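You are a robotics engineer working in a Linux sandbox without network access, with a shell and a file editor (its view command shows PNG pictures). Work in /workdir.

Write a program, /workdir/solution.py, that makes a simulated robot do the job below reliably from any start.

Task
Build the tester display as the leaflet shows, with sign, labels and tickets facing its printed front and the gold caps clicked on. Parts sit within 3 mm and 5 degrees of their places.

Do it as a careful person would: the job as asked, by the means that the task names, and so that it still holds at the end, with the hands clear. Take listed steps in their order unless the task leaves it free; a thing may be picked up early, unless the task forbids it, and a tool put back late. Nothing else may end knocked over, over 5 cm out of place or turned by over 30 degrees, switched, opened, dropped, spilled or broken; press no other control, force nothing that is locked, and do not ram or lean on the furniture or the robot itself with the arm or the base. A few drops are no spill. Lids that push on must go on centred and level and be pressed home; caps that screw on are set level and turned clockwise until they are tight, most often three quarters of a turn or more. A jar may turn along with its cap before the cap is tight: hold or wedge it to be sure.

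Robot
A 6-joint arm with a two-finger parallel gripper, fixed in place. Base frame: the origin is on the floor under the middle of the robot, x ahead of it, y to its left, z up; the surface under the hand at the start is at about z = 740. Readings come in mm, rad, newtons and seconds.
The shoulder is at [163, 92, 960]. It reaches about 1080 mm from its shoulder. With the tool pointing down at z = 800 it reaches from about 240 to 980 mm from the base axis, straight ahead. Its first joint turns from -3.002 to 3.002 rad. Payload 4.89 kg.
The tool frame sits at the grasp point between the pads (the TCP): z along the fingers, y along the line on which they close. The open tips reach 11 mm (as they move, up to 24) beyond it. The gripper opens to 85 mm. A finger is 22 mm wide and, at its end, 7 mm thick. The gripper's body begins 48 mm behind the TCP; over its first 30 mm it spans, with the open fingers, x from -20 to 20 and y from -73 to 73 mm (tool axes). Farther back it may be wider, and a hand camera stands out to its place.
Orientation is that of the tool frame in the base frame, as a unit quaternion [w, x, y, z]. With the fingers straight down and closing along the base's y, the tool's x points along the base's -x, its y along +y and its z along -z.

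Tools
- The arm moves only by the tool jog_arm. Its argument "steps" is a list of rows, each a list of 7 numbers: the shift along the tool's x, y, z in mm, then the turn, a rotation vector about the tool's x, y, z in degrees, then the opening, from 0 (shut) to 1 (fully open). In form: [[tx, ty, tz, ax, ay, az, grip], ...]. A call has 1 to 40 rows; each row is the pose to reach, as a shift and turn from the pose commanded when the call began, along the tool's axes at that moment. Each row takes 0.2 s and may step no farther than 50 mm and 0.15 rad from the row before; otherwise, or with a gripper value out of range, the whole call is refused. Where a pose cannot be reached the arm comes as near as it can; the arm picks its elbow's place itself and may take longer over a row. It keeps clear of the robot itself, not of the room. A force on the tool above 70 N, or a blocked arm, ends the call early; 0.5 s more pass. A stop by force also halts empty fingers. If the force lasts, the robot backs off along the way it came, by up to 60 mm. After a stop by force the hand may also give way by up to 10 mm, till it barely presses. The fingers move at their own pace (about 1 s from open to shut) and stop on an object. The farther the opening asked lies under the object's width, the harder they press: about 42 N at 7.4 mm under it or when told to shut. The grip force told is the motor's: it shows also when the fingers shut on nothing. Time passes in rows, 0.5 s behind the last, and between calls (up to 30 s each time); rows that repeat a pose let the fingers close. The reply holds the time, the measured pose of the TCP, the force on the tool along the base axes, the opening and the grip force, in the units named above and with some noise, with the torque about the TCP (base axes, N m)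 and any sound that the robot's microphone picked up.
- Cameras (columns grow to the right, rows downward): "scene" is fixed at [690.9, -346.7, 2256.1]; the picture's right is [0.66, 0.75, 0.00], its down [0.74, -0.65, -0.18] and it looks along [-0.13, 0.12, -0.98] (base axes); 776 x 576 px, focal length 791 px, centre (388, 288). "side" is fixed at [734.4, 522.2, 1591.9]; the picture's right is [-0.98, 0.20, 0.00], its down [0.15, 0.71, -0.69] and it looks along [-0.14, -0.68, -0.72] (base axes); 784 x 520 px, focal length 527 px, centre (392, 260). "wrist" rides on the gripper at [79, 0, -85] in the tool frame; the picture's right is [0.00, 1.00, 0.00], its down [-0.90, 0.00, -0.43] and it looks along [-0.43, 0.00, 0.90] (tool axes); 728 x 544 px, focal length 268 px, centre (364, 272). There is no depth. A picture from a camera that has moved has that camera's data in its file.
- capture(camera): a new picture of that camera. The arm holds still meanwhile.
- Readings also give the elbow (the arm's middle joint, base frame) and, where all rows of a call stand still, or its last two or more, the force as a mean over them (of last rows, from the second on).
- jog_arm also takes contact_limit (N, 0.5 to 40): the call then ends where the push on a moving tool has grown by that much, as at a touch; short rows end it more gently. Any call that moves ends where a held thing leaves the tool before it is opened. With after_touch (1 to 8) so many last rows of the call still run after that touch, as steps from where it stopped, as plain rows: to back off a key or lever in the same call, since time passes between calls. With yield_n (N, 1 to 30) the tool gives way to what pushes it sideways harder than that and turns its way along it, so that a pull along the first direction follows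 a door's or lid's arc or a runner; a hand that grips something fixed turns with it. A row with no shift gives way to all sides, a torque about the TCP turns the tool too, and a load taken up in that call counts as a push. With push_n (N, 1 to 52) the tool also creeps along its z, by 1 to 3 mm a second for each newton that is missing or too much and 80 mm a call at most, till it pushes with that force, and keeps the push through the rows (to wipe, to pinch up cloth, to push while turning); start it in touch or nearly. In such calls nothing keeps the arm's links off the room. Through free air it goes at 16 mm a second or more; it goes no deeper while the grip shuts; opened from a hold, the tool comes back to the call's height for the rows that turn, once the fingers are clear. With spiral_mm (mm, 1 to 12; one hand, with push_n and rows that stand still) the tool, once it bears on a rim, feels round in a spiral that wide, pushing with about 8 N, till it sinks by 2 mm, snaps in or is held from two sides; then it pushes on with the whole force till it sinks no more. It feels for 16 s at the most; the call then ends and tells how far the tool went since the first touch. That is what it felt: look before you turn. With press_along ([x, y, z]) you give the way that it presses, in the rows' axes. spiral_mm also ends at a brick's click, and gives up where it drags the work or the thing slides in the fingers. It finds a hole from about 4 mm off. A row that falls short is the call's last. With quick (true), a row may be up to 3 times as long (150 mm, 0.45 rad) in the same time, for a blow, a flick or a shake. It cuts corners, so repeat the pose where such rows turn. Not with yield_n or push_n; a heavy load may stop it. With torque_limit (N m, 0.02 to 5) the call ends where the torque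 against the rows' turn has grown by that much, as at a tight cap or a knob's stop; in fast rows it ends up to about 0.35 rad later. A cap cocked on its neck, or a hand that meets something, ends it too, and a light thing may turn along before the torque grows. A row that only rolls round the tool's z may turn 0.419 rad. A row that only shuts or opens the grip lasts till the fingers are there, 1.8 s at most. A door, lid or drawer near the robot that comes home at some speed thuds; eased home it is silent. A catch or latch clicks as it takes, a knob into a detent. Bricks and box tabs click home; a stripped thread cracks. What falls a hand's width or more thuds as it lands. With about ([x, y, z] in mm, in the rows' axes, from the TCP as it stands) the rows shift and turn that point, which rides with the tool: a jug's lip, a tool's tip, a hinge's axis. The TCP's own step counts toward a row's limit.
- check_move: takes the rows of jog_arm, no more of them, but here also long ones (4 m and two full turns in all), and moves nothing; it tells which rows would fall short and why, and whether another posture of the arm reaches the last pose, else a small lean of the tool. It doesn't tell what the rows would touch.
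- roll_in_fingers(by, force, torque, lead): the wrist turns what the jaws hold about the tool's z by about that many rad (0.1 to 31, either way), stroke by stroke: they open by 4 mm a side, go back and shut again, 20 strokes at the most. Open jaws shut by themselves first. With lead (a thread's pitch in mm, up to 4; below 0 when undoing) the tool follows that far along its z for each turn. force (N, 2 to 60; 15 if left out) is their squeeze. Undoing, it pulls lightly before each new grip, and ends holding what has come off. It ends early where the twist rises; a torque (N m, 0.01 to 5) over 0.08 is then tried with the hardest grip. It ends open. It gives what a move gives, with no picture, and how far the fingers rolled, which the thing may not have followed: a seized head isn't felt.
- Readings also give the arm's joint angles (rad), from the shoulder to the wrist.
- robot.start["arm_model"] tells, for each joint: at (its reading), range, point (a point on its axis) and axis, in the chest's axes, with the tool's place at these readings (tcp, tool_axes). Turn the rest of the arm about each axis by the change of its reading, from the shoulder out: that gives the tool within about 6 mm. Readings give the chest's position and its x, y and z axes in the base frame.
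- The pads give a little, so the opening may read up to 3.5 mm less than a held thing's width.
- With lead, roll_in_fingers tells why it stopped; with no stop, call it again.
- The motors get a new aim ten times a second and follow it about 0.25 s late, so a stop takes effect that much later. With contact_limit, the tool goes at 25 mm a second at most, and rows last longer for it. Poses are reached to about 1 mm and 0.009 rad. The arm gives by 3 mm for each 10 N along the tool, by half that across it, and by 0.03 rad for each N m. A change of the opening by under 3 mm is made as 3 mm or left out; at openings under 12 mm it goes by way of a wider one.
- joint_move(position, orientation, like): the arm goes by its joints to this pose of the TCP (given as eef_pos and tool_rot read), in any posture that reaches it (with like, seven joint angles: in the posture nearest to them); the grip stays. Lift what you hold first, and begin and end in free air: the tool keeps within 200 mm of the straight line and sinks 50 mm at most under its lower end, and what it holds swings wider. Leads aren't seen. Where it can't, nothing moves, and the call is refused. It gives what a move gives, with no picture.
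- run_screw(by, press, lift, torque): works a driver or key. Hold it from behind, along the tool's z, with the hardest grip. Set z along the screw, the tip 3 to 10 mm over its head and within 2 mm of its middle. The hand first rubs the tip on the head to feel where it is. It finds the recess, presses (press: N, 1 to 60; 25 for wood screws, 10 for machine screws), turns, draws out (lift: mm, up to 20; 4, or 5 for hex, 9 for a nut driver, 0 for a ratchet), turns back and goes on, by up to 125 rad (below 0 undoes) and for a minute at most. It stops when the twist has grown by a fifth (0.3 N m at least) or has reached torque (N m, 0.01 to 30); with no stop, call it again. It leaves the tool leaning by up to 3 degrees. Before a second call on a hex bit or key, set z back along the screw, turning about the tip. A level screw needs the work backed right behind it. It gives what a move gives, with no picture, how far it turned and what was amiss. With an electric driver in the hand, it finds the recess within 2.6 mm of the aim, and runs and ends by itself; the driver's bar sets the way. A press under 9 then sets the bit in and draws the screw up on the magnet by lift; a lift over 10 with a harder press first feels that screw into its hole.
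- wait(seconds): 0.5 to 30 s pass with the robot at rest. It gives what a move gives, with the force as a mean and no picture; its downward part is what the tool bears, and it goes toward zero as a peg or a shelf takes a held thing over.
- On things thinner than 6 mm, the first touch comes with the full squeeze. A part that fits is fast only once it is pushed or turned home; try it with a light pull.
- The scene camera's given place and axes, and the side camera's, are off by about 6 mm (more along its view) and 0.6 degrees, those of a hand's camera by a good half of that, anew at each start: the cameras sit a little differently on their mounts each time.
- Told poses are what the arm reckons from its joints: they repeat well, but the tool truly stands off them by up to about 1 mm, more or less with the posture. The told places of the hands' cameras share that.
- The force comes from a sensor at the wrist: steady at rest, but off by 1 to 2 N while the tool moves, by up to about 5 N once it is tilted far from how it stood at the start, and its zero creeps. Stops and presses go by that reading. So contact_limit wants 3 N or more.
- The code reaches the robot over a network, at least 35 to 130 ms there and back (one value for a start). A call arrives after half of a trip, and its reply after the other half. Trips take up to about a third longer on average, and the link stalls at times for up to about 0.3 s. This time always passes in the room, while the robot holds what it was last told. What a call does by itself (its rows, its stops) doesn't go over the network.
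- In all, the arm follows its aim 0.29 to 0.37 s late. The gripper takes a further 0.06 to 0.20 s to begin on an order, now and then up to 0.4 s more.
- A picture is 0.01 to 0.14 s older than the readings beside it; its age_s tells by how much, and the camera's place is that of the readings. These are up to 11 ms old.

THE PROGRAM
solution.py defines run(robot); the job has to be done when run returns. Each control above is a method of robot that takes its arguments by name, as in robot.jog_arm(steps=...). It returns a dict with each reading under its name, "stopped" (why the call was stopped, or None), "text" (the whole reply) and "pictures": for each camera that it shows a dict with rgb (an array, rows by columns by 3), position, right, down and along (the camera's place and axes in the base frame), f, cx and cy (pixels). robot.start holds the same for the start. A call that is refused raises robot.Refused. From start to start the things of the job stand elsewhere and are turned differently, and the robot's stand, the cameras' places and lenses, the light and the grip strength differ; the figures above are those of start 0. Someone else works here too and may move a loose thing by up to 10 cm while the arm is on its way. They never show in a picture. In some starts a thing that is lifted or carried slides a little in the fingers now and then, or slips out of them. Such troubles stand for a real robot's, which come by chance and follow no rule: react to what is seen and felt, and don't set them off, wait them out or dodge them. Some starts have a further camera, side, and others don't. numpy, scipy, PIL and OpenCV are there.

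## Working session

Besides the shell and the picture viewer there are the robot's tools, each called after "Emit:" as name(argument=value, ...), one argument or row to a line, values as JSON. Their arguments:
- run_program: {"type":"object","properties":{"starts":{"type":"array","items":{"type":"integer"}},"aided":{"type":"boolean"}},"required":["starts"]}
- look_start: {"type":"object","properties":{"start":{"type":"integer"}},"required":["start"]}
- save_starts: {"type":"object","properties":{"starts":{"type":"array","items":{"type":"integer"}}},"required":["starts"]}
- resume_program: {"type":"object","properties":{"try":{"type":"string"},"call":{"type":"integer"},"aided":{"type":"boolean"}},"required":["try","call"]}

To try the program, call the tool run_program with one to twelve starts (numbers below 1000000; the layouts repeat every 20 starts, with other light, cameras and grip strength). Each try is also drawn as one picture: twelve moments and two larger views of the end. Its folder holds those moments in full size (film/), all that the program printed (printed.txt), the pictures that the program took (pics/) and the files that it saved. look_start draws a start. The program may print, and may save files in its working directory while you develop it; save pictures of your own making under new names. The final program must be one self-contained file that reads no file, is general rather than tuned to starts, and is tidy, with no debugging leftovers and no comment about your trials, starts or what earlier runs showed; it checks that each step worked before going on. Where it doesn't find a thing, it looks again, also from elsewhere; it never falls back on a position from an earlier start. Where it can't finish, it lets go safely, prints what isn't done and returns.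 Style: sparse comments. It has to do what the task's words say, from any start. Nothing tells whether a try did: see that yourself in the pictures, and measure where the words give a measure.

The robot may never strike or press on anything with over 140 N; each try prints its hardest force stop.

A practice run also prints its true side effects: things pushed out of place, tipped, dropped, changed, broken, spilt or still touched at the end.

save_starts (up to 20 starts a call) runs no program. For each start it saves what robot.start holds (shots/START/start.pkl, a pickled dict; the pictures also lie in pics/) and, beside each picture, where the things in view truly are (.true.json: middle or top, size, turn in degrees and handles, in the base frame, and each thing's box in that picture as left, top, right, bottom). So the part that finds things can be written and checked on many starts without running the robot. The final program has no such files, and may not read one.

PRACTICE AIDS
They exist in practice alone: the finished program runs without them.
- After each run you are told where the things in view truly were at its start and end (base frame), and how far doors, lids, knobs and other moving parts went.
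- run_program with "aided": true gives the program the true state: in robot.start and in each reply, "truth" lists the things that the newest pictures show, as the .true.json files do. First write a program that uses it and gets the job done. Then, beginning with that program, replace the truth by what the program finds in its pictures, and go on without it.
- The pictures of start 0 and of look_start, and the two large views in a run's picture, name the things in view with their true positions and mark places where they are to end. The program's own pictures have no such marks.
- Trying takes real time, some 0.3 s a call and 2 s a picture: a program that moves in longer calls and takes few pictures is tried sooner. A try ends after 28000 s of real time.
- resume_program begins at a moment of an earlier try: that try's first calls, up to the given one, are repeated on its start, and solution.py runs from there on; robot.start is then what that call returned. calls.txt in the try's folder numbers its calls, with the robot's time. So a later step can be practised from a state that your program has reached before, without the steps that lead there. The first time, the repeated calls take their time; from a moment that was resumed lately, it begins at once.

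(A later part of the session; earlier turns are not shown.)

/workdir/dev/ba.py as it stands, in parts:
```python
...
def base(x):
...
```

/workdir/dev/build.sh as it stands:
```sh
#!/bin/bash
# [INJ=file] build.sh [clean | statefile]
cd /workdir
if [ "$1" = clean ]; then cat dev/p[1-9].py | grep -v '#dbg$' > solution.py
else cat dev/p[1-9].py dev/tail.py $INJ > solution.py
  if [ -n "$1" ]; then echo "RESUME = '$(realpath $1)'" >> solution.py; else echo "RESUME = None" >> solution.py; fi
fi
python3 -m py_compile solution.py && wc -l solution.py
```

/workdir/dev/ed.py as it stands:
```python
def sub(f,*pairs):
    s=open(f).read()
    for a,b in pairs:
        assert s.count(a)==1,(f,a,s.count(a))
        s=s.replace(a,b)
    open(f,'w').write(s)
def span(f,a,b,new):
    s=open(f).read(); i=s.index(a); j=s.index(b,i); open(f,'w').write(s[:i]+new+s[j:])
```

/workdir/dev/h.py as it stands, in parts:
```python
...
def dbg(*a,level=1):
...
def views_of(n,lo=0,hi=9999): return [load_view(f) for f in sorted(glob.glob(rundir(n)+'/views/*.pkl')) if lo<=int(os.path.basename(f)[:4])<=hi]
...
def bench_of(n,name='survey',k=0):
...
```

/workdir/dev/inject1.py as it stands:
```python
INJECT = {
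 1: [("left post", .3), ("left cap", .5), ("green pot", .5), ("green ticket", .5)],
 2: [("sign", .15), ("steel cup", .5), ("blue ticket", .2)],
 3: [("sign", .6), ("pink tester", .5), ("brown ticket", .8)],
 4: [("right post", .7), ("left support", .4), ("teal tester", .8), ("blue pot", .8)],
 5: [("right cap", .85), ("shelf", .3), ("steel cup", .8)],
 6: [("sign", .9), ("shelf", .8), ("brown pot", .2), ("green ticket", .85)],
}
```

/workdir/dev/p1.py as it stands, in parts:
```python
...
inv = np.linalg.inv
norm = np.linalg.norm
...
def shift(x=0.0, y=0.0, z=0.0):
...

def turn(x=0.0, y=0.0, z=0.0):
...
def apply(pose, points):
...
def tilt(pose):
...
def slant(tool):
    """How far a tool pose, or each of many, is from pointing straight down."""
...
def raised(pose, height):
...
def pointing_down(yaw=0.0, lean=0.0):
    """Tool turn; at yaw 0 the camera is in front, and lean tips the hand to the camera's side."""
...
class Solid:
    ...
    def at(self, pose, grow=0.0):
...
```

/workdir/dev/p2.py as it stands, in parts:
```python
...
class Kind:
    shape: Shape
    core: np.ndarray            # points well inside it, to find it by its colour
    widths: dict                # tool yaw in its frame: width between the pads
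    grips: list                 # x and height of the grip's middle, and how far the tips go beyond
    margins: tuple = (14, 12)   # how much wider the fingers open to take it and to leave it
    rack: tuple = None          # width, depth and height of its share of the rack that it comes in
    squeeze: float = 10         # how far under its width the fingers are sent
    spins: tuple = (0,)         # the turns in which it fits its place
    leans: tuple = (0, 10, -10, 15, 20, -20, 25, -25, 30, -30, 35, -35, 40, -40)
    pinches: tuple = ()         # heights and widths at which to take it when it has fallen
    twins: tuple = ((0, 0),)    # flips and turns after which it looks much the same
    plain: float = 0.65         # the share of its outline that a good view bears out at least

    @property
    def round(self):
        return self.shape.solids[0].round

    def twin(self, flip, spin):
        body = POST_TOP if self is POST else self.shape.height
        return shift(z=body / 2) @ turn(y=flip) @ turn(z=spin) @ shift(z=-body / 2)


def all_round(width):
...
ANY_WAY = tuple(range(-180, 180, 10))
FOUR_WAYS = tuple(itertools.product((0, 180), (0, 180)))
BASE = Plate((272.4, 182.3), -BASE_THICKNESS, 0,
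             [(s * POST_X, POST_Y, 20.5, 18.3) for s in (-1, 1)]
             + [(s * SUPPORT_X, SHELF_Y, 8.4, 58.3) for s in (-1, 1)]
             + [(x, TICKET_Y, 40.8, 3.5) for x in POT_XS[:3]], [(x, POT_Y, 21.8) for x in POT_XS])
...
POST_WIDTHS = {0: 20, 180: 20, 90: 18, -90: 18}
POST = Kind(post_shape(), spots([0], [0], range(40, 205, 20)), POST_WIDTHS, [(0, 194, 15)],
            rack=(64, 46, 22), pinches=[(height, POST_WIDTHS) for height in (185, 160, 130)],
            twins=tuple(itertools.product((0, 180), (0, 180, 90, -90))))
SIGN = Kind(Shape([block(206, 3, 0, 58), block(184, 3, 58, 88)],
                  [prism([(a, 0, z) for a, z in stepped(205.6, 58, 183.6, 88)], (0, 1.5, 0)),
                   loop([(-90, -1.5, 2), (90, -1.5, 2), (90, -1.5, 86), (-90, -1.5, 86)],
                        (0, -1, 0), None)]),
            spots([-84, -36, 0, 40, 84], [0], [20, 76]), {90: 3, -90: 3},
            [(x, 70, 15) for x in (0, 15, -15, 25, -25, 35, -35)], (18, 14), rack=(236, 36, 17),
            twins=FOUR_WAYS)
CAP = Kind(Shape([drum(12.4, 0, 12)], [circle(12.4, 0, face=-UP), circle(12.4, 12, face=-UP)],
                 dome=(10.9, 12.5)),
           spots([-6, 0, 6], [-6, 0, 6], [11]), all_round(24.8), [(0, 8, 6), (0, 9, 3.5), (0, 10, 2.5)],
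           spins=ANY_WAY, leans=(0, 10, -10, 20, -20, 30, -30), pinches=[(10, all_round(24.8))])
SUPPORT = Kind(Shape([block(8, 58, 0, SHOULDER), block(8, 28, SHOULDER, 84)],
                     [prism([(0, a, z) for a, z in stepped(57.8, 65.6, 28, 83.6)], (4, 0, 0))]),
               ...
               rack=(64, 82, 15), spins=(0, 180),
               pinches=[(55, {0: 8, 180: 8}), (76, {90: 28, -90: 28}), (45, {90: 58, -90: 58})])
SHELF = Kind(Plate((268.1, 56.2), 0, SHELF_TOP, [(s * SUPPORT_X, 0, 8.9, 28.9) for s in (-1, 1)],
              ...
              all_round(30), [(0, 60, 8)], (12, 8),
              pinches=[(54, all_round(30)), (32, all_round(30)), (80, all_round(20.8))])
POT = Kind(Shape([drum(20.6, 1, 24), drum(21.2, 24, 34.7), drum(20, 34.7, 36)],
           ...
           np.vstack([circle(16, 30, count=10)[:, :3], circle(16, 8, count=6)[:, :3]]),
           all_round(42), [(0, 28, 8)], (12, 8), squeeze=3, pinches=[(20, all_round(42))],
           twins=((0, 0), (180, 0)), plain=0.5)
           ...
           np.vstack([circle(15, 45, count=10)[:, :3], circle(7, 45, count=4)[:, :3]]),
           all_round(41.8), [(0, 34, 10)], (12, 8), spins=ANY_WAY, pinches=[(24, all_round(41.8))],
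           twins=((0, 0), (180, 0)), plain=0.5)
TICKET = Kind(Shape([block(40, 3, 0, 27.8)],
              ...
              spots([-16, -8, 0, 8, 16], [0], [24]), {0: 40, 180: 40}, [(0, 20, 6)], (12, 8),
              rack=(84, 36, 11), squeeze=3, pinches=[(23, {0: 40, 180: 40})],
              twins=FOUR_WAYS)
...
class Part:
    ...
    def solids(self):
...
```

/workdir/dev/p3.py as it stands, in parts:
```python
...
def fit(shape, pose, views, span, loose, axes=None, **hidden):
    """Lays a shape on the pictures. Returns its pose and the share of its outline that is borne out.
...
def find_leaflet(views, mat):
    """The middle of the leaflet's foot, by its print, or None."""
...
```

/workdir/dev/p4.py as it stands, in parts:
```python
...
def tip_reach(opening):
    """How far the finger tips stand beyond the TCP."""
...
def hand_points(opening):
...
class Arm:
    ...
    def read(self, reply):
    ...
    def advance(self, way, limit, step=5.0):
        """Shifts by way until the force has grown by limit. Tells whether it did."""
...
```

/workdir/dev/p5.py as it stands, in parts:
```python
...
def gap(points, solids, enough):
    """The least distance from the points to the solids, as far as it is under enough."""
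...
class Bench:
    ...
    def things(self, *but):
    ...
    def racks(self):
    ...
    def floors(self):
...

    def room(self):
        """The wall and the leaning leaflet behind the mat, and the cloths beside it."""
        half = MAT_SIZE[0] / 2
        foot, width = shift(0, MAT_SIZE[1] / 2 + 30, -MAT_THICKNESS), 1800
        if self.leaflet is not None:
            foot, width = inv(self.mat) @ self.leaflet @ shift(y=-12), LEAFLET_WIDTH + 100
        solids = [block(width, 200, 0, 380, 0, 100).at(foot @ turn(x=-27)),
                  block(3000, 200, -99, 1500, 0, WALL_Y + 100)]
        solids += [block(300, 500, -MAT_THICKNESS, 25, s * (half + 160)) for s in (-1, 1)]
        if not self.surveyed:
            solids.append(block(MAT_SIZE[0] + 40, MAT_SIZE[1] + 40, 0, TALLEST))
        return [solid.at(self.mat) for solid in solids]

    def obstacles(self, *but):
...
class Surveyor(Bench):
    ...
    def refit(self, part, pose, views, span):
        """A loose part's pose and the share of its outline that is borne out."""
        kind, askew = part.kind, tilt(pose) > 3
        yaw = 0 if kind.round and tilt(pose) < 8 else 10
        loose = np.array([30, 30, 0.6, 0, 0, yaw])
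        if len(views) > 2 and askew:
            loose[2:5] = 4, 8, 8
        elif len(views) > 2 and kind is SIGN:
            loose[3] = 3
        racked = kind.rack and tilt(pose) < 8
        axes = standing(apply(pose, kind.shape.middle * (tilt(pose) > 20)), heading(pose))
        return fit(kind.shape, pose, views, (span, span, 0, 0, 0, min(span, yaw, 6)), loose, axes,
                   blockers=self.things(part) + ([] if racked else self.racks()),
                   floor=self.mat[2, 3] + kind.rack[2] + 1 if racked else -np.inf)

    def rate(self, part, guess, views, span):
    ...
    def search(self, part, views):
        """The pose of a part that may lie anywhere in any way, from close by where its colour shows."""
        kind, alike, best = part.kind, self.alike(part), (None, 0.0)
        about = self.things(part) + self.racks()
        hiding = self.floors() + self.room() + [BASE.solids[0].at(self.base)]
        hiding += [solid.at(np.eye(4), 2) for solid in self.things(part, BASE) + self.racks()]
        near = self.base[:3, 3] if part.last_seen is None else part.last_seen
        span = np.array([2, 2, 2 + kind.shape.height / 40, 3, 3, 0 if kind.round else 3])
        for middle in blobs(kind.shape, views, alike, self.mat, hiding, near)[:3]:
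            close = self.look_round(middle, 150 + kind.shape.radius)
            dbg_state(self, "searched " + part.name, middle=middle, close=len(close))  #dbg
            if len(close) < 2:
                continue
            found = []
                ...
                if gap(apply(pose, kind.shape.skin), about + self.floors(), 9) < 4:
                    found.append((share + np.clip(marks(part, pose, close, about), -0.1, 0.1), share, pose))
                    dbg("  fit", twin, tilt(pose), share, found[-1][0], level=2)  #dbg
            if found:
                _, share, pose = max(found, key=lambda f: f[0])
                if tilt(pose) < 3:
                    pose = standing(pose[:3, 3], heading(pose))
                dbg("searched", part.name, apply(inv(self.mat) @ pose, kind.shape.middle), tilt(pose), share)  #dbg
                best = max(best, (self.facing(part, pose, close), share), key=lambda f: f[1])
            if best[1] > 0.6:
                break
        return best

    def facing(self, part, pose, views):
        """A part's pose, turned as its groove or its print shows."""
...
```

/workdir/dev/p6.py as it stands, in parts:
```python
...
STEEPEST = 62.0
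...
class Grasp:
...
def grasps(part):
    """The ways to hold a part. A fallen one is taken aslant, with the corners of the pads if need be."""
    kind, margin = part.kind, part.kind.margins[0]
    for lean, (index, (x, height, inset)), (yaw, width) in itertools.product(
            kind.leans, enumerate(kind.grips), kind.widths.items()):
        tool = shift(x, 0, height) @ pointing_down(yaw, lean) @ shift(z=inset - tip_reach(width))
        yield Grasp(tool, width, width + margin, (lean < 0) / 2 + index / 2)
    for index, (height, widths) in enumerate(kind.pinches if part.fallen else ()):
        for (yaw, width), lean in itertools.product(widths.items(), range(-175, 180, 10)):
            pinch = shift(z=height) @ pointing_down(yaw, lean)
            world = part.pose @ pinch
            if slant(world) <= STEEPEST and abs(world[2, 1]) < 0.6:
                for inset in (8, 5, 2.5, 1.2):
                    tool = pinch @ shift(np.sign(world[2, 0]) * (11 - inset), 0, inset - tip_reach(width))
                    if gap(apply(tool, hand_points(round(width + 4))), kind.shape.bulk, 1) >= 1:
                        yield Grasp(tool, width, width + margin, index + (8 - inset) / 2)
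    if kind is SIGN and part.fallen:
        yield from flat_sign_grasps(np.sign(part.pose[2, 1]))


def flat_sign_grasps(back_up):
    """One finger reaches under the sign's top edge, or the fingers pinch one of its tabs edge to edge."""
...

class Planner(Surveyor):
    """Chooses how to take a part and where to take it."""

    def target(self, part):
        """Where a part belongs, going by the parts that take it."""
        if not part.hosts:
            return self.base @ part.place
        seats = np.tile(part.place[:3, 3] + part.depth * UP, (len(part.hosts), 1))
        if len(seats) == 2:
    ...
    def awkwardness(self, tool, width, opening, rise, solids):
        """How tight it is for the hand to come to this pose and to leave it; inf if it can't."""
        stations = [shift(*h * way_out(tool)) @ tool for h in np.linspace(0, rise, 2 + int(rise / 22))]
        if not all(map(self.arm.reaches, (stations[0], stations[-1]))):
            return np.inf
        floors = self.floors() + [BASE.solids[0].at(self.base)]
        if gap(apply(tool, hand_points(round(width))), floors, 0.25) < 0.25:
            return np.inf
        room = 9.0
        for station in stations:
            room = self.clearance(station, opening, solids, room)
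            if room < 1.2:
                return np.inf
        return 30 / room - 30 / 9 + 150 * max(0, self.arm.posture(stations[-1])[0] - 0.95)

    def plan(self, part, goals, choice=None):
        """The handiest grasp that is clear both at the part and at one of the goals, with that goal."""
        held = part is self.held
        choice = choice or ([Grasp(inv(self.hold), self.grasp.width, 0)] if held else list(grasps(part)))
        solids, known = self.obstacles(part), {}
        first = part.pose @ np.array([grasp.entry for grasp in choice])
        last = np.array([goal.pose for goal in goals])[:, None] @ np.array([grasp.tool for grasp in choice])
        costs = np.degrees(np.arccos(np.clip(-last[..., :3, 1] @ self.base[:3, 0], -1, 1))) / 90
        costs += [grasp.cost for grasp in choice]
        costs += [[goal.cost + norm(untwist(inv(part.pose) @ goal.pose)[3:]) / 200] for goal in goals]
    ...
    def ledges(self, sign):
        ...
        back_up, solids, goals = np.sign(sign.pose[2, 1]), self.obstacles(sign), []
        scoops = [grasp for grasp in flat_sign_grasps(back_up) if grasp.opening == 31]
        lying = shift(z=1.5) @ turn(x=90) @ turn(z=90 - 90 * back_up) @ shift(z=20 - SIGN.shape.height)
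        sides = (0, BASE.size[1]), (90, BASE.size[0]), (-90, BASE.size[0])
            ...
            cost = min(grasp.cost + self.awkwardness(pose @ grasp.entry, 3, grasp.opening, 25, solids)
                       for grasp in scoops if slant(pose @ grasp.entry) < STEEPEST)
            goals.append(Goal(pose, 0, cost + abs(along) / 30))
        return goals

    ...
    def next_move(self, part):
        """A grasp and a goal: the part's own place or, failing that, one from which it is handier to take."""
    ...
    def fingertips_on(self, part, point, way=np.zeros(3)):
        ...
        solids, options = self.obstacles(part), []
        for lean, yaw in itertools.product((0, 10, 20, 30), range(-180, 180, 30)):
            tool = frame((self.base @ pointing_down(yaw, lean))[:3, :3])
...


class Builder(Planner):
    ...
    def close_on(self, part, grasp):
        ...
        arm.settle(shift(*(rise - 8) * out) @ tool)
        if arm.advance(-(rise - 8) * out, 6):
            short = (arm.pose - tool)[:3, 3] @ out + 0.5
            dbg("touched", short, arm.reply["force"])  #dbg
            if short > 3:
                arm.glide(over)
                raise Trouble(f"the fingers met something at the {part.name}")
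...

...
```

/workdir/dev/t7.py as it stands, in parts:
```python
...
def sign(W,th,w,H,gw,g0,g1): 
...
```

```bash
cd /workdir && python3 - <<'E'
exec(open('/workdir/dev/ed.py').read())
sub('dev/p2.py',
("# heights and widths at which to take it when it has fallen","# frames and widths at which to take it when it has fallen"),
("pinches=[(height, POST_WIDTHS) for height in (185, 160, 130)]","pinches=[(shift(z=z), POST_WIDTHS) for z in (185, 160, 130)]"),
("""rack=(236, 36, 17),
            twins=FOUR_WAYS)""","""rack=(236, 36, 17),
            pinches=[(shift(x, 0, 29) @ turn(x=90), {90: 58, -90: 58}) for x in (96, -96, 99, -99)],
            twins=FOUR_WAYS)"""),
("""leans=(0, 10, -10, 20, -20, 30, -30), pinches=[(10, all_round(24.8))])""","""leans=(0, 10, -10, 20, -20, 30, -30),
           pinches=[(shift(z=10), all_round(24.8))])"""),
("""pinches=[(55, {0: 8, 180: 8}), (76, {90: 28, -90: 28}), (45, {90: 58, -90: 58})])""",
"""pinches=[(shift(z=55), {0: 8, 180: 8}), (shift(z=76), {90: 28, -90: 28}),
                        (shift(z=45), {90: 58, -90: 58})])"""),
("pinches=[(54, all_round(30)), (32, all_round(30)), (80, all_round(20.8))])","pinches=[(shift(z=z), all_round(width)) for z, width in ((54, 30), (32, 30), (80, 20.8))])"),
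("pinches=[(20, all_round(42))]","pinches=[(shift(z=20), all_round(42))]"),
("""spins=ANY_WAY, pinches=[(24, all_round(41.8))],
           twins""","""spins=ANY_WAY,
           pinches=[(shift(z=24), all_round(41.8))], twins"""),
("pinches=[(23, {0: 40, 180: 40})]","pinches=[(shift(z=22), {0: 40, 180: 40})]"),
)
span('dev/p6.py','    for index, (height, widths) in enumerate(kind.pinches','class Planner','''    for index, (centre, widths) in enumerate(kind.pinches if part.fallen else ()):
        for (yaw, width), lean in itertools.product(widths.items(), range(-175, 180, 10)):
            pinch = centre @ pointing_down(yaw, lean)
            side, across, along = (part.pose @ pinch)[2, :3]
            if -along >= np.cos(np.radians(STEEPEST)) and abs(across) < 0.6:
                for depth in (11, 7, 3.5, 1.9):
                    inset = depth / (abs(side) - along)
                    tool = pinch @ shift(np.sign(side) * (11 - inset), 0, inset - tip_reach(width))
                    if gap(apply(tool, hand_points(round(width + 4))), kind.shape.bulk, 1) >= 1:
                        yield Grasp(tool, width, width + min(margin, 14), index + (11 - depth) / 3)
    if kind is SIGN and part.fallen:
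        yield from scoops(np.sign(part.pose[2, 1]))


def scoops(back_up):
    """Grasps of the lying sign in which one finger reaches under its top edge."""
    for yaw, x, roll, opening in itertools.product((90, -90), (0, 25, -25, 50, -50), (20, 35, 45, 55), (31, 21)):
        sine, cosine = np.sin(np.radians(roll)), np.cos(np.radians(roll))
        inset = min(25, (opening / 2 - 3 - 1.5 * cosine) / sine)
        depth = inset * cosine - 1.5 * sine
        top, hand = shift(x, 0, SIGN.shape.height), pointing_down(yaw) @ shift(z=-tip_reach(3))
        yield Grasp(top @ shift(z=-depth) @ hand, 3, opening, 4 + abs(x) / 20 + 60 / depth,
                    top @ shift(z=-inset) @ turn(x=-back_up * roll) @ hand)


''')
sub('dev/p6.py',
("""        floors = self.floors() + [BASE.solids[0].at(self.base)]
        if gap(apply(tool, hand_points(round(width))), floors, 0.25) < 0.25:
            return np.inf
""","""        if gap(apply(tool, hand_points(round(width))), self.grounds(), 0) < -0.8:
            return np.inf
"""),
("""        solids, known = self.obstacles(part), {}
""","""        solids, known = self.obstacles(part, BASE) + [BASE.solids[0].at(raised(self.base, -2))], {}
"""),
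("""        scoops = [grasp for grasp in flat_sign_grasps(back_up) if grasp.opening == 31]
""",""),
("for grasp in scoops if slant(pose @ grasp.entry) < STEEPEST)","for grasp in scoops(back_up) if slant(pose @ grasp.entry) < STEEPEST)"),
("""        if arm.advance(-(rise - 8) * out, 6):
            short = (arm.pose - tool)[:3, 3] @ out + 0.5
            dbg("touched", short, arm.reply["force"])  #dbg
            if short > 3:
""","""        flat = gap(apply(tool, hand_points(round(grasp.width))), self.grounds(), 1) < 1
        if arm.advance(-(rise - 8 + 5 * flat) * out, 6, 2 if flat else 5):
            growth = (tip_reach(grasp.opening) - tip_reach(grasp.width)) * tool[2, 2]
            short = (arm.pose - tool)[:3, 3] @ out + (growth if flat else 0.5)
            dbg("touched", short, flat, growth, arm.reply["force"])  #dbg
            if short > 3:
"""),
)
sub('dev/p5.py',
("""    def room(self):""","""    def grounds(self):
        return self.floors() + [BASE.solids[0].at(self.base)]

    def room(self):"""),
("""        hiding = self.floors() + self.room() + [BASE.solids[0].at(self.base)]
""","""        hiding = self.grounds() + self.room()
"""),
("""        return fit(kind.shape, pose, views, (span, span, 0, 0, 0, min(span, yaw, 6)), loose, axes,
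                   blockers=self.things(part) + ([] if racked else self.racks()),
                   floor=self.mat[2, 3] + kind.rack[2] + 1 if racked else -np.inf)
""","""        pose, share = fit(kind.shape, pose, views, (span, span, 0, 0, 0, min(span, yaw, 6)), loose, axes,
                          blockers=self.things(part) + ([] if racked else self.racks()),
                          floor=self.mat[2, 3] + kind.rack[2] + 1 if racked else -np.inf)
        return self.rested(part, pose), share

    def rested(self, part, pose):
        \"\"\"The pose of a fallen part, put right on the surface that it lies on.\"\"\"
        if tilt(pose) < 20:
            return pose
        if abs(tilt(pose) - 90) < 2.5 and not part.kind.round:
            level = pose[2, :3] * (np.abs(pose[2, :3]) > 0.999)
            if level.any():
                middle = pose @ shift(*part.kind.shape.middle)
                pose = middle @ turn(*np.degrees(np.cross(level, pose[2, :3]))) @ inv(middle) @ pose
        air = gap(apply(pose, part.kind.shape.skin), self.grounds(), 9)
        return raised(pose, -air * (abs(air) < 2))
"""),
("""(self.facing(part, pose, close), share)""","""(self.rested(part, self.facing(part, pose, close)), share)"""),
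)
E
cat > /tmp/e.py <<'E'
exec(open('dev/h.py').read())
for r in ('18/0','18/7','18/14','18/28'):
    b=bench_of(r,'before_left_post'); 
    v0=views_of(r,0,40)[:9]
    for v in v0: v.camera=v.told@b.error
    b.leaflet=find_leaflet(v0,b.mat)
    for p in b.parts[:2]: p.pose=b.base@p.place; p.done=True
    s=b.P['sign']
    for name,pose in (('base up',b.base@shift(0,-20,1.5)@turn(z=20)@turn(x=-90)@shift(z=-44)),('home flat',s.home@shift(0,90,-11.5)@turn(z=10)@turn(x=91,y=0.5)@shift(z=-44))):
        s.pose=b.rested(s,pose); t=time.time(); print(r,name,s.pose[2]); f=b.next_move(s)
        if f and f[1].spin is None:
            s.pose=f[1].pose; f=b.next_move(s)
        if f: print('   opening',f[0].opening,'cost',round(f[0].cost,1),f'{time.time()-t:.1f}s')
b=bench_of('18/7','searched_green_ticket'); p=b.P['green ticket']
for pose in (b.base@shift(-90,-70,1.5)@turn(z=20)@turn(x=-90),b.base@shift(-90,-70,1.5)@turn(z=20)@turn(x=90),b.mat@shift(250,-60,1.5)@turn(z=120)@turn(x=90)):
    p.pose=pose; t=time.time(); b.next_move(p); print(time.time()-t)
E
python3 /tmp/e.py
```

```text
leaflet 0.46 [325.62 249.34  -9.     0.     0.     2.  ]
18/0 base up [ -0.    -1.     0.   776.18]
no plan sign 1
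plan sign width 58 slants 5.00 5.00 yaw 0.00 goal None [-74.   5.  28. -69. -69.  69.] 18.63
plan sign width 3 slants 35.00 0.00 yaw -90.00 goal 0 [-6. 52. 26. -0.  0. -0.] 19.20
   opening 31 cost 12.7 6.5s
18/0 home flat [ -0.     1.    -0.   740.47]
no plan sign 1
no plan sign 11
leaflet 0.49 [366.9  223.59  -9.     0.    -0.    -1.  ]
18/7 base up [  0.    -1.     0.   776.78]
no plan sign 1
plan sign width 58 slants 5.00 5.00 yaw 0.00 goal None [-74.   3.  28. -70. -69.  69.] 19.37
plan sign width 3 slants 35.00 0.00 yaw -90.00 goal 0 [-5. 49. 26. -0.  0. -1.] 19.20
   opening 31 cost 12.7 6.4s
18/7 home flat [ -0.     1.    -0.   742.29]
no plan sign 1
no plan sign 11
leaflet 0.50 [344.12 177.94  -9.     0.     0.     2.  ]
18/14 base up [ -0.    -1.     0.   776.94]
no plan sign 1
plan sign width 58 slants 5.00 5.00 yaw -0.00 goal None [ 62.   5.  28. -69.  69. -69.] 20.10
plan sign width 3 slants 45.00 0.00 yaw 90.00 goal 0 [-6. 52. 26. -0. -0. -0.] 19.76
   opening 31 cost 11.0 5.7s
18/14 home flat [ -0.     1.    -0.   741.81]
no plan sign 1
no plan sign 11
leaflet 0.43 [276.48 215.43  -9.     0.     0.    -3.  ]
18/28 base up [  0.    -1.     0.   776.54]
no plan sign 1
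plan sign width 58 slants 5.00 5.00 yaw -0.00 goal None [ 63.   6.  28. -69.  69. -69.] 20.10
plan sign width 3 slants 45.00 0.00 yaw -90.00 goal 0 [-6. 52. 26. -0. -0. -0.] 20.96
   opening 31 cost 12.3 4.2s
18/28 home flat [ -0.     1.    -0.   740.69]
no plan sign 1
no plan sign 11
no plan green ticket 1
no plan green ticket 62
0.1414198875427246
no plan green ticket 1
plan green ticket width 40 slants 55.00 35.00 yaw 0.54 goal None [ 298. -133.    4.   -0.    0.   -0.] 20.90
0.17113471031188965
no plan green ticket 1
plan green ticket width 40 slants 55.00 35.00 yaw 180.54 goal None [ 298. -133.    4.   -0.    0.   -0.] 15.28
0.19835996627807617
```

```bash
cd /workdir && python3 - <<'E'
exec(open('/workdir/dev/ed.py').read())
span('dev/p5.py','        if abs(tilt(pose) - 90) < 2.5','        air = gap','''        shape, up = part.kind.shape, pose[2, :3]
        if norm(up - up.round()) * shape.radius < 1.5:
            pose = pose @ shift(*shape.middle) @ turn(*np.degrees(np.cross(up.round(), up))) @ shift(*-shape.middle)
''')
sub('dev/p5.py',("air = gap(apply(pose, part.kind.shape.skin)","air = gap(apply(pose, shape.skin)"),
("        if norm(up - up.round()) * shape.radius < 1.5:","        if norm(up - up.round()) * shape.radius < 1.5 and not part.kind.round:"))
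sub('dev/p6.py',("itertools.product((0, 10, 20, 30), range(-180, 180, 30))","itertools.product(range(0, 51, 10), range(-180, 180, 30))"))
E
INJ=dev/inject1.py dev/build.sh
```

```text
2246 solution.py
```

Emit:
run_program(
  starts=[1,2,3,4,5,6],
  aided=true,
)

```text
start 1: the program ran to its end; ended at 6641 s after 2611 calls; force stops 0; side effects: none; picture: runs/019_start1/film.png
truly, at the start (base frame, mm): shelf support middle [822.0, 107.0, 796.0], turned -135.0 degrees; grooved post middle [889.0, 40.0, 862.0], turned -135.0 degrees; shelf support middle [779.0, 65.0, 796.0], turned -135.0 degrees; grooved post middle [846.0, -2.0, 862.0], turned -135.0 degrees; display shelf middle [532.0, -161.0, 758.0], turned -134.0 degrees; header sign middle [908.0, -113.0, 797.0], turned -135.0 degrees; pink tester middle [454.0, -557.0, 793.0], turned -127.0 degrees; teal tester middle [527.0, -466.0, 793.0], turned -61.0 degrees; orange tester middle [408.0, -603.0, 793.0], turned -120.0 degrees; purple tester middle [500.0, -511.0, 793.0], turned -141.0 degrees; green cream pot middle [389.0, -499.0, 767.0], turned -149.0 degrees; green name ticket middle [302.0, -363.0, 767.0], turned -135.0 degrees; blue cream pot middle [551.0, -555.0, 763.0], turned 62.0 degrees; blue name ticket middle [249.0, -416.0, 767.0], turned -135.0 degrees; brown cream pot middle [447.0, -420.0, 767.0], turned -64.0 degrees; brown name ticket middle [355.0, -310.0, 767.0], turned -135.0 degrees
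truly, at the end (base frame, mm): shelf support middle [751.0, -214.0, 800.0], turned -135.0 degrees; grooved post middle [627.0, -408.0, 866.0], turned 45.0 degrees; shelf support middle [584.0, -380.0, 800.0], turned -135.0 degrees; grooved post middle [779.0, -257.0, 866.0], turned -135.0 degrees; display shelf middle [668.0, -297.0, 832.0], turned -135.0 degrees; header sign middle [939.0, -149.0, 755.0], turned -135.0 degrees; pink tester middle [726.0, -240.0, 873.0], turned -135.0 degrees; teal tester middle [687.0, -279.0, 873.0], turned -134.0 degrees; orange tester middle [649.0, -316.0, 873.0], turned -136.0 degrees; purple tester middle [611.0, -354.0, 873.0], turned -137.0 degrees; green cream pot middle [691.0, -186.0, 785.0], turned -135.0 degrees; green name ticket middle [568.0, -193.0, 750.0], turned -139.0 degrees; blue cream pot middle [646.0, -230.0, 785.0], turned -135.0 degrees; blue name ticket middle [620.0, -204.0, 781.0], turned -135.0 degrees; brown cream pot middle [601.0, -276.0, 785.0], turned -135.0 degrees; brown name ticket middle [575.0, -249.0, 781.0], turned -135.0 degrees
At the left post: a move stopped (injected drop).
At the sign: a move stopped (stopped in row 5: the held thing left the tool; the co.
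At the sign: the sign isn't to be found.
At the sign: the sign isn't to be found.
At the sign: the sign isn't to be found.
At the sign: the sign isn't to be found.
At the sign: the sign isn't to be found.
At the sign: the sign isn't to be found.
At the left cap: a move stopped (injected drop).
At the left cap: a move stopped (stopped in row 13: the held thing left the tool; the c.
At the left cap: the left cap isn't where it was.
At the left cap: the fingers missed the left cap.
At the left cap: the fingers missed the left cap.
At the left cap: the left cap isn't where it was.
At the left cap: the fingers missed the left cap.
At the left cap: the fingers missed the left cap.
At the left cap: the left cap isn't where it was.
At the left cap: the left cap isn't where it was.
At the left cap: the left cap isn't where it was.
At the right support: a move stopped (stopped in row 6: the held thing left the tool; the co.
At the green pot: a move stopped (injected drop).
At the green ticket: a move stopped (injected drop).
Not done: the sign is not in its place; the left cap is not in its place; the green ticket is not in its place.
~~~~~^^
  File "solution.py", line 2078, in build
    doubtful = [part for part in self.parts if self.fault(part, views)]
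                                               ~~~~~~~~~~^^^^^^^^^^^^^
  File "solution.py", line 1973, in fault
    pose, share = self.seen_in_place(part, views, 1.5)
                  ~~~~~~~~~~~~~~~~~~^^^^^^^^^^^^^^^^^^
  File "solution.py", line 1788, in seen_in_place
    blockers=self.things(part) + hiding, floor=part.pose[2, 3] + sunk if sunk else -np.inf)
                                               ~~~~~~~~~^^^^^^
TypeError: 'NoneType' object is not subscriptable

start 2: the program ran to its end; ended at 1009 s after 202 calls; force stops 0; side effects: none; picture: runs/019_start2/film.png
truly, at the start (base frame, mm): shelf support middle [786.0, 72.0, 796.0], turned -135.0 degrees; grooved post middle [853.0, 5.0, 862.0], turned -135.0 degrees; shelf support middle [744.0, 30.0, 796.0], turned -135.0 degrees; grooved post middle [811.0, -37.0, 862.0], turned -135.0 degrees; display shelf middle [455.0, -230.0, 758.0], turned 31.0 degrees; header sign middle [873.0, -149.0, 797.0], turned -135.0 degrees; pink tester middle [428.0, -610.0, 793.0], turned -83.0 degrees; teal tester middle [519.0, -518.0, 793.0], turned -36.0 degrees; orange tester middle [373.0, -639.0, 793.0], turned -120.0 degrees; purple tester middle [465.0, -547.0, 793.0], turned -141.0 degrees; green cream pot middle [327.0, -550.0, 767.0], turned -128.0 degrees; green name ticket middle [267.0, -398.0, 767.0], turned -135.0 degrees; blue cream pot middle [436.0, -441.0, 767.0], turned -131.0 degrees; blue name ticket middle [214.0, -451.0, 767.0], turned -135.0 degrees; brown cream pot middle [284.0, -478.0, 767.0], turned 180.0 degrees; brown name ticket middle [320.0, -345.0, 767.0], turned -135.0 degrees
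truly, at the end (base frame, mm): shelf support middle [786.0, 72.0, 796.0], turned -135.0 degrees; grooved post middle [591.0, -444.0, 866.0], turned 45.0 degrees; shelf support middle [744.0, 30.0, 796.0], turned -135.0 degrees; grooved post middle [743.0, -292.0, 866.0], turned -135.0 degrees; display shelf middle [455.0, -230.0, 758.0], turned 31.0 degrees; header sign middle [929.0, -259.0, 741.0], turned -133.0 degrees; pink tester middle [428.0, -610.0, 793.0], turned -83.0 degrees; teal tester middle [519.0, -518.0, 793.0], turned -37.0 degrees; orange tester middle [373.0, -639.0, 793.0], turned -120.0 degrees; purple tester middle [465.0, -547.0, 793.0], turned -141.0 degrees; green cream pot middle [327.0, -550.0, 767.0], turned -128.0 degrees; green name ticket middle [267.0, -398.0, 767.0], turned -135.0 degrees; blue cream pot middle [436.0, -441.0, 767.0], turned -131.0 degrees; blue name ticket middle [214.0, -451.0, 767.0], turned -135.0 degrees; brown cream pot middle [284.0, -478.0, 767.0], turned 180.0 degrees; brown name ticket middle [320.0, -345.0, 767.0], turned -135.0 degrees
cap: there is no free way for the hand.
At the left cap: there is no free way for the hand.
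At the left cap: there is no free way for the hand.
At the left cap: there is no free way for the hand.
At the left cap: there is no free way for the hand.
At the left cap: there is no free way for the hand.
At the right cap: there is no free way for the hand.
At the right cap: there is no free way for the hand.
At the right cap: there is no free way for the hand.
At the right cap: there is no free way for the hand.
At the right cap: there is no free way for the hand.
At the right cap: there is no free way for the hand.
At the right cap: there is no free way for the hand.
At the right cap: there is no free way for the hand.
At the right cap: there is no free way for the hand.
At the right cap: there is no free way for the hand.
At the right cap: there is no free way for the hand.
At the right cap: there is no free way for the hand.
At the right cap: there is no free way for the hand.
At the right cap: there is no free way for the hand.
At the left support: there is no free way for the hand.
At the left support: there is no free way for the hand.
At the left support: there is no free way for the hand.
At the left support: there is no free way for the hand.
At the left support: there is no free way for the hand.
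At the left support: there is no free way for the hand.
At the left support: there is no free way for the hand.
At the left support: there is no free way for the hand.
At the left support: there is no free way for the hand.
At the left support: there is no free way for the hand.
At the left support: there is no free way for the hand.
At the left support: there is no free way for the hand.
At the left support: there is no free way for the hand.
At the left support: there is no free way for the hand.
Stopped: the left support can't be put in its place.
Not done: the sign is not in its place; the left cap is not in its place; the right cap is not in its place; the left support is not in its place; the right support is not in its place; the shelf is not in its place; the pink tester is not in its place; the teal tester is not in its place; the orange tester is not in its place; the purple tester is not in its place; the green pot is not in its place; the blue pot is not in its place; the brown pot is not in its place; the steel cup is not in its place; the green ticket is not in its place; the blue ticket is not in its place; the brown ticket is not in its place.

start 3: the program ran to its end; ended at 6627 s after 2353 calls; force stops 0; side effects: none; picture: runs/019_start3/film.png
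truly, at the start (base frame, mm): shelf support middle [786.0, 72.0, 796.0], turned -135.0 degrees; grooved post middle [853.0, 5.0, 862.0], turned -135.0 degrees; shelf support middle [744.0, 30.0, 796.0], turned -135.0 degrees; grooved post middle [811.0, -38.0, 862.0], turned -135.0 degrees; display shelf middle [518.0, -218.0, 758.0], turned -137.0 degrees; header sign middle [873.0, -149.0, 797.0], turned -135.0 degrees; pink tester middle [418.0, -593.0, 793.0], turned -127.0 degrees; teal tester middle [522.0, -515.0, 793.0], turned 70.0 degrees; orange tester middle [373.0, -639.0, 793.0], turned -120.0 degrees; purple tester middle [464.0, -547.0, 793.0], turned -141.0 degrees; green cream pot middle [327.0, -550.0, 767.0], turned -128.0 degrees; green name ticket middle [266.0, -398.0, 767.0], turned -135.0 degrees; blue cream pot middle [370.0, -366.0, 767.0], turned 128.0 degrees; blue name ticket middle [213.0, -451.0, 767.0], turned -135.0 degrees; brown cream pot middle [408.0, -513.0, 767.0], turned 145.0 degrees; brown name ticket middle [320.0, -345.0, 767.0], turned -135.0 degrees
truly, at the end (base frame, mm): shelf support middle [715.0, -249.0, 800.0], turned -135.0 degrees; grooved post middle [743.0, -292.0, 866.0], turned -135.0 degrees; shelf support middle [549.0, -416.0, 800.0], turned -135.0 degrees; grooved post middle [592.0, -444.0, 866.0], turned 45.0 degrees; display shelf middle [632.0, -332.0, 832.0], turned -135.0 degrees; header sign middle [645.0, -340.0, 776.0], turned 38.0 degrees; pink tester middle [454.0, -510.0, 764.0], turned -34.0 degrees; teal tester middle [652.0, -313.0, 873.0], turned -135.0 degrees; orange tester middle [614.0, -352.0, 873.0], turned -133.0 degrees; purple tester middle [576.0, -390.0, 873.0],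 turned -136.0 degrees; green cream pot middle [656.0, -221.0, 785.0], turned -134.0 degrees; green name ticket middle [630.0, -194.0, 781.0], turned -135.0 degrees; blue cream pot middle [610.0, -265.0, 785.0], turned -135.0 degrees; blue name ticket middle [584.0, -240.0, 781.0], turned -135.0 degrees; brown cream pot middle [565.0, -311.0, 785.0], turned -135.0 degrees; brown name ticket middle [517.0, -281.0, 763.0], turned -135.0 degrees
At the sign: a move stopped (injected drop).
At the sign: the sign isn't where it was.
The sign isn't to be seen in its place.
At the sign: the sign isn't to be found.
At the sign: the sign isn't to be found.
At the sign: the sign isn't to be found.
At the pink tester: a move stopped (injected drop).
At the pink tester: a move fell short.
At the pink tester: a move fell short.
At the teal tester: a move fell short.
At the brown ticket: a move stopped (injected drop).
At the brown ticket: the hand can't get at the brown ticket.
At the brown ticket: the hand can't get at the brown ticket.
At the brown ticket: the hand can't get at the brown ticket.
At the brown ticket: the hand can't get at the brown ticket.
At the brown ticket: the hand can't get at the brown ticket.
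At the brown ticket: the hand can't get at the brown ticket.
At the brown ticket: the hand can't get at the brown ticket.
At the brown ticket: the hand can't get at the brown ticket.
At the brown ticket: the hand can't get at the brown ticket.
At the brown ticket: the hand can't get at the brown ticket.
At the brown ticket: the hand can't get at the brown ticket.
Not done: the sign is not in its place; the pink tester is not in its place; the brown ticket is not in its place.
           ~~~^^^^^^
    _assert_stacked_square(a)
    ~~~~~~~~~~~~~~~~~~~~~~^^^
    raise LinAlgError('%d-dimensional array given. Array must be '
            'at least two-dimensional' % a.ndim)
numpy.linalg.LinAlgError: 0-dimensional array given. Array must be at least two-dimensional

start 4: the program ran to its end; ended at 2269 s after 900 calls; force stops 0; side effects: none; picture: runs/019_start4/film.png
truly, at the start (base frame, mm): shelf support middle [892.0, -34.0, 796.0], turned -135.0 degrees; grooved post middle [960.0, -101.0, 862.0], turned -135.0 degrees; shelf support middle [850.0, -77.0, 796.0], turned -135.0 degrees; grooved post middle [917.0, -144.0, 862.0], turned -135.0 degrees; display shelf middle [621.0, -285.0, 758.0], turned -129.0 degrees; header sign middle [979.0, -255.0, 797.0], turned -135.0 degrees; pink tester middle [525.0, -699.0, 793.0], turned -127.0 degrees; teal tester middle [600.0, -608.0, 793.0], turned -101.0 degrees; orange tester middle [479.0, -745.0, 793.0], turned -120.0 degrees; purple tester middle [570.0, -653.0, 793.0], turned -141.0 degrees; green cream pot middle [433.0, -656.0, 767.0], turned -128.0 degrees; green name ticket middle [373.0, -504.0, 767.0], turned -135.0 degrees; blue cream pot middle [665.0, -651.0, 763.0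], turned -78.0 degrees; blue name ticket middle [319.0, -557.0, 767.0], turned -135.0 degrees; brown cream pot middle [489.0, -600.0, 767.0], turned -129.0 degrees; brown name ticket middle [426.0, -451.0, 767.0], turned -135.0 degrees
truly, at the end (base frame, mm): shelf support middle [890.0, -218.0, 778.0], turned -136.0 degrees; grooved post middle [849.0, -398.0, 866.0], turned -135.0 degrees; shelf support middle [850.0, -76.0, 796.0], turned -135.0 degrees; grooved post middle [698.0, -550.0, 866.0], turned 45.0 degrees; display shelf middle [621.0, -285.0, 758.0], turned -129.0 degrees; header sign middle [774.0, -474.0, 951.0], turned -135.0 degrees; pink tester middle [525.0, -699.0, 793.0], turned -127.0 degrees; teal tester middle [600.0, -607.0, 793.0], turned -101.0 degrees; orange tester middle [479.0, -745.0, 793.0], turned -120.0 degrees; purple tester middle [570.0, -653.0, 793.0], turned -141.0 degrees; green cream pot middle [433.0, -656.0, 767.0], turned -128.0 degrees; green name ticket middle [373.0, -504.0, 767.0], turned -135.0 degrees; blue cream pot middle [665.0, -651.0, 763.0], turned -78.0 degrees; blue name ticket middle [319.0, -557.0, 767.0], turned -135.0 degrees; brown cream pot middle [489.0, -600.0, 767.0], turned -129.0 degrees; brown name ticket middle [426.0, -451.0, 767.0], turned -135.0 degrees
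At the right post: a move stopped (injected drop).
At the right post: the right post isn't where it was.
The right cap hasn't clicked.
At the left support: a move stopped (injected drop).
At the left support: the left support isn't to be found.
At the left support: the left support isn't to be found.
At the left support: the left support isn't to be found.
At the left support: the left support isn't to be found.
At the left support: the left support isn't to be found.
At the left support: the left support isn't to be found.
At the left support: the left support isn't to be found.
At the left support: the left support isn't to be found.
Stopped: the left support can't be put in its place.
Not done: the left support is not in its place; the right support is not in its place; the shelf is not in its place; the pink tester is not in its place; the teal tester is not in its place; the orange tester is not in its place; the purple tester is not in its place; the green pot is not in its place; the blue pot is not in its place; the brown pot is not in its place; the steel cup is not in its place; the green ticket is not in its place; the blue ticket is not in its place; the brown ticket is not in its place.

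start 5: the program ran to its end; ended at 10823 s after 3964 calls; force stops 0; side effects: none; picture: runs/019_start5/film.png
truly, at the start (base frame, mm): shelf support middle [822.0, -34.0, 796.0], turned -135.0 degrees; grooved post middle [889.0, -101.0, 862.0], turned -135.0 degrees; shelf support middle [779.0, -76.0, 796.0], turned -135.0 degrees; grooved post middle [846.0, -144.0, 862.0], turned -135.0 degrees; display shelf middle [532.0, -303.0, 758.0], turned -133.0 degrees; header sign middle [908.0, -255.0, 797.0], turned -135.0 degrees; pink tester middle [454.0, -699.0, 793.0], turned -127.0 degrees; teal tester middle [558.0, -617.0, 793.0], turned -64.0 degrees; orange tester middle [408.0, -745.0, 793.0], turned -120.0 degrees; purple tester middle [500.0, -653.0, 793.0], turned -141.0 degrees; green cream pot middle [362.0, -656.0, 767.0], turned -128.0 degrees; green name ticket middle [302.0, -504.0, 767.0], turned -135.0 degrees; blue cream pot middle [434.0, -501.0, 767.0], turned -141.0 degrees; blue name ticket middle [249.0, -557.0, 767.0], turned -135.0 degrees; brown cream pot middle [429.0, -623.0, 767.0], turned -85.0 degrees; brown name ticket middle [355.0, -451.0, 767.0], turned -135.0 degrees
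truly, at the end (base frame, mm): shelf support middle [751.0, -355.0, 800.0], turned -135.0 degrees; grooved post middle [779.0, -398.0, 866.0], turned -135.0 degrees; shelf support middle [584.0, -522.0, 800.0], turned -135.0 degrees; grooved post middle [627.0, -550.0, 866.0], turned 45.0 degrees; display shelf middle [668.0, -439.0, 832.0], turned -135.0 degrees; header sign middle [635.0, -664.0, 755.0], turned 38.0 degrees; pink tester middle [727.0, -382.0, 873.0], turned -134.0 degrees; teal tester middle [687.0, -419.0, 873.0], turned -135.0 degrees; orange tester middle [649.0, -458.0, 873.0], turned -134.0 degrees; purple tester middle [612.0, -497.0, 873.0], turned -136.0 degrees; green cream pot middle [692.0, -327.0, 785.0], turned -134.0 degrees; green name ticket middle [665.0, -301.0, 781.0], turned -135.0 degrees; blue cream pot middle [646.0, -372.0, 785.0], turned -135.0 degrees; blue name ticket middle [621.0, -347.0, 781.0], turned -135.0 degrees; brown cream pot middle [601.0, -417.0, 785.0], turned -135.0 degrees; brown name ticket middle [574.0, -391.0, 781.0], turned -135.0 degrees
At the right cap: the right cap isn't where it was.
At the right cap: a move stopped (injected drop).
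At the right cap: the right cap isn't where it was.
The right cap isn't to be seen in its place.
At the right cap: the hand can't get at the right cap.
At the right cap: the hand can't get at the right cap.
At the shelf: a move stopped (injected drop).
At the steel cup: a move stopped (injected drop).
At the steel cup: the steel cup isn't where it was.
At the steel cup: the steel cup isn't to be found.
At the steel cup: the steel cup isn't where it was.
At the steel cup: the steel cup isn't to be found.
At the steel cup: the steel cup isn't to be found.
At the steel cup: the steel cup isn't to be found.
At the steel cup: the steel cup isn't where it was.
At the steel cup: the steel cup isn't to be found.
At the steel cup: the steel cup isn't where it was.
At the steel cup: the steel cup isn't to be found.
At the steel cup: the steel cup isn't to be found.
At the steel cup: the steel cup isn't to be found.
At the steel cup: a move fell short.
At the green ticket: a move fell short.
The sign isn't to be seen in its place.
The sign isn't to be seen in its place.
At the right cap: the right cap isn't to be found.
At the right cap: the right cap isn't to be found.
At the right cap: the hand can't get at the right cap.
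At the right cap: the right cap isn't to be found.
At the right cap: the hand can't get at the right cap.
At the right cap: the right cap isn't to be found.
At the right cap: the right cap isn't to be found.
At the right cap: the hand can't get at the right cap.
At the right cap: the right cap isn't where it was.
The sign isn't to be seen in its place.
The sign isn't to be seen in its place.
At the right cap: the hand can't get at the right cap.
At the right cap: the hand can't get at the right cap.
At the right cap: the right cap isn't to be found.
At the right cap: the hand can't get at the right cap.
At the right cap: the hand can't get at the right cap.
At the right cap: the hand can't get at the right cap.
At the right cap: the right cap isn't to be found.
At the right cap: the right cap isn't where it was.
At the right cap: the hand can't get at the right cap.
At the right cap: the hand can't get at the right cap.
At the right cap: the right cap isn't where it was.
At the right cap: the hand can't get at the right cap.
Not done: the sign isn't to be seen in its place; the right cap is not in its place.

start 6: the program ran to its end; ended at 4644 s after 1608 calls; force stops 0; side effects: none; picture: runs/019_start6/film.png
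truly, at the start (base frame, mm): shelf support middle [963.0, 107.0, 796.0], turned -135.0 degrees; grooved post middle [1030.0, 40.0, 862.0], turned -135.0 degrees; shelf support middle [921.0, 65.0, 796.0], turned -135.0 degrees; grooved post middle [988.0, -2.0, 862.0], turned -135.0 degrees; display shelf middle [673.0, -161.0, 758.0], turned -133.0 degrees; header sign middle [1050.0, -113.0, 797.0], turned -135.0 degrees; pink tester middle [595.0, -557.0, 793.0], turned -127.0 degrees; teal tester middle [710.0, -467.0, 793.0], turned 153.0 degrees; orange tester middle [549.0, -603.0, 793.0], turned -120.0 degrees; purple tester middle [641.0, -511.0, 793.0], turned -141.0 degrees; green cream pot middle [517.0, -535.0, 767.0], turned 131.0 degrees; green name ticket middle [443.0, -363.0, 767.0], turned -135.0 degrees; blue cream pot middle [590.0, -349.0, 767.0], turned 9.0 degrees; blue name ticket middle [390.0, -416.0, 767.0], turned -135.0 degrees; brown cream pot middle [498.0, -438.0, 767.0], turned 47.0 degrees; brown name ticket middle [496.0, -310.0, 767.0], turned -135.0 degrees
truly, at the end (base frame, mm): shelf support middle [892.0, -213.0, 800.0], turned -135.0 degrees; grooved post middle [769.0, -408.0, 866.0], turned 45.0 degrees; shelf support middle [725.0, -380.0, 800.0], turned -135.0 degrees; grooved post middle [920.0, -256.0, 866.0], turned -135.0 degrees; display shelf middle [808.0, -296.0, 832.0], turned -135.0 degrees; header sign middle [802.0, -277.0, 776.0], turned -134.0 degrees; pink tester middle [595.0, -557.0, 793.0], turned -127.0 degrees; teal tester middle [710.0, -467.0, 793.0], turned 153.0 degrees; orange tester middle [549.0, -603.0, 793.0], turned -120.0 degrees; purple tester middle [641.0, -511.0, 793.0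], turned -141.0 degrees; green cream pot middle [517.0, -535.0, 767.0], turned 131.0 degrees; green name ticket middle [443.0, -363.0, 767.0], turned -135.0 degrees; blue cream pot middle [590.0, -349.0, 767.0], turned 9.0 degrees; blue name ticket middle [390.0, -416.0, 767.0], turned -135.0 degrees; brown cream pot middle [498.0, -438.0, 767.0], turned 47.0 degrees; brown name ticket middle [496.0, -310.0, 767.0], turned -135.0 degrees
At the sign: a move stopped (injected drop).
At the sign: the sign isn't where it was.
At the sign: the hand can't get at the sign.
At the sign: the hand can't get at the sign.
At the sign: the sign doesn't stand still.
At the sign: the fingers missed the sign.
At the sign: the hand can't get at the sign.
At the sign: the hand can't get at the sign.
At the sign: the sign isn't to be found.
At the sign: the fingers missed the sign.
At the sign: the hand can't get at the sign.
At the sign: the sign isn't where it was.
At the sign: the hand can't get at the sign.
The right cap hasn't clicked.
At the shelf: a move stopped (injected drop).
At the shelf: the shelf isn't to be found.
At the shelf: the shelf isn't to be found.
At the shelf: the shelf isn't to be found.
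At the shelf: the hand can't get at the shelf.
At the shelf: the hand can't get at the shelf.
At the shelf: the hand can't get at the shelf.
At the shelf: the hand can't get at the shelf.
At the shelf: the hand can't get at the shelf.
At the shelf: the hand can't get at the shelf.
At the shelf: the hand can't get at the shelf.
At the shelf: the shelf isn't to be found.
At the shelf: the shelf isn't to be found.
At the shelf: the shelf isn't to be found.
Stopped: the shelf can't be put in its place.
Not done: the sign is not in its place; the shelf is not in its place; the pink tester is not in its place; the teal tester is not in its place; the orange tester is not in its place; the purple tester is not in its place; the green pot is not in its place; the blue pot is not in its place; the brown pot is not in its place; the steel cup is not in its place; the green ticket is not in its place; the blue ticket is not in its place; the brown ticket is not in its place.
```

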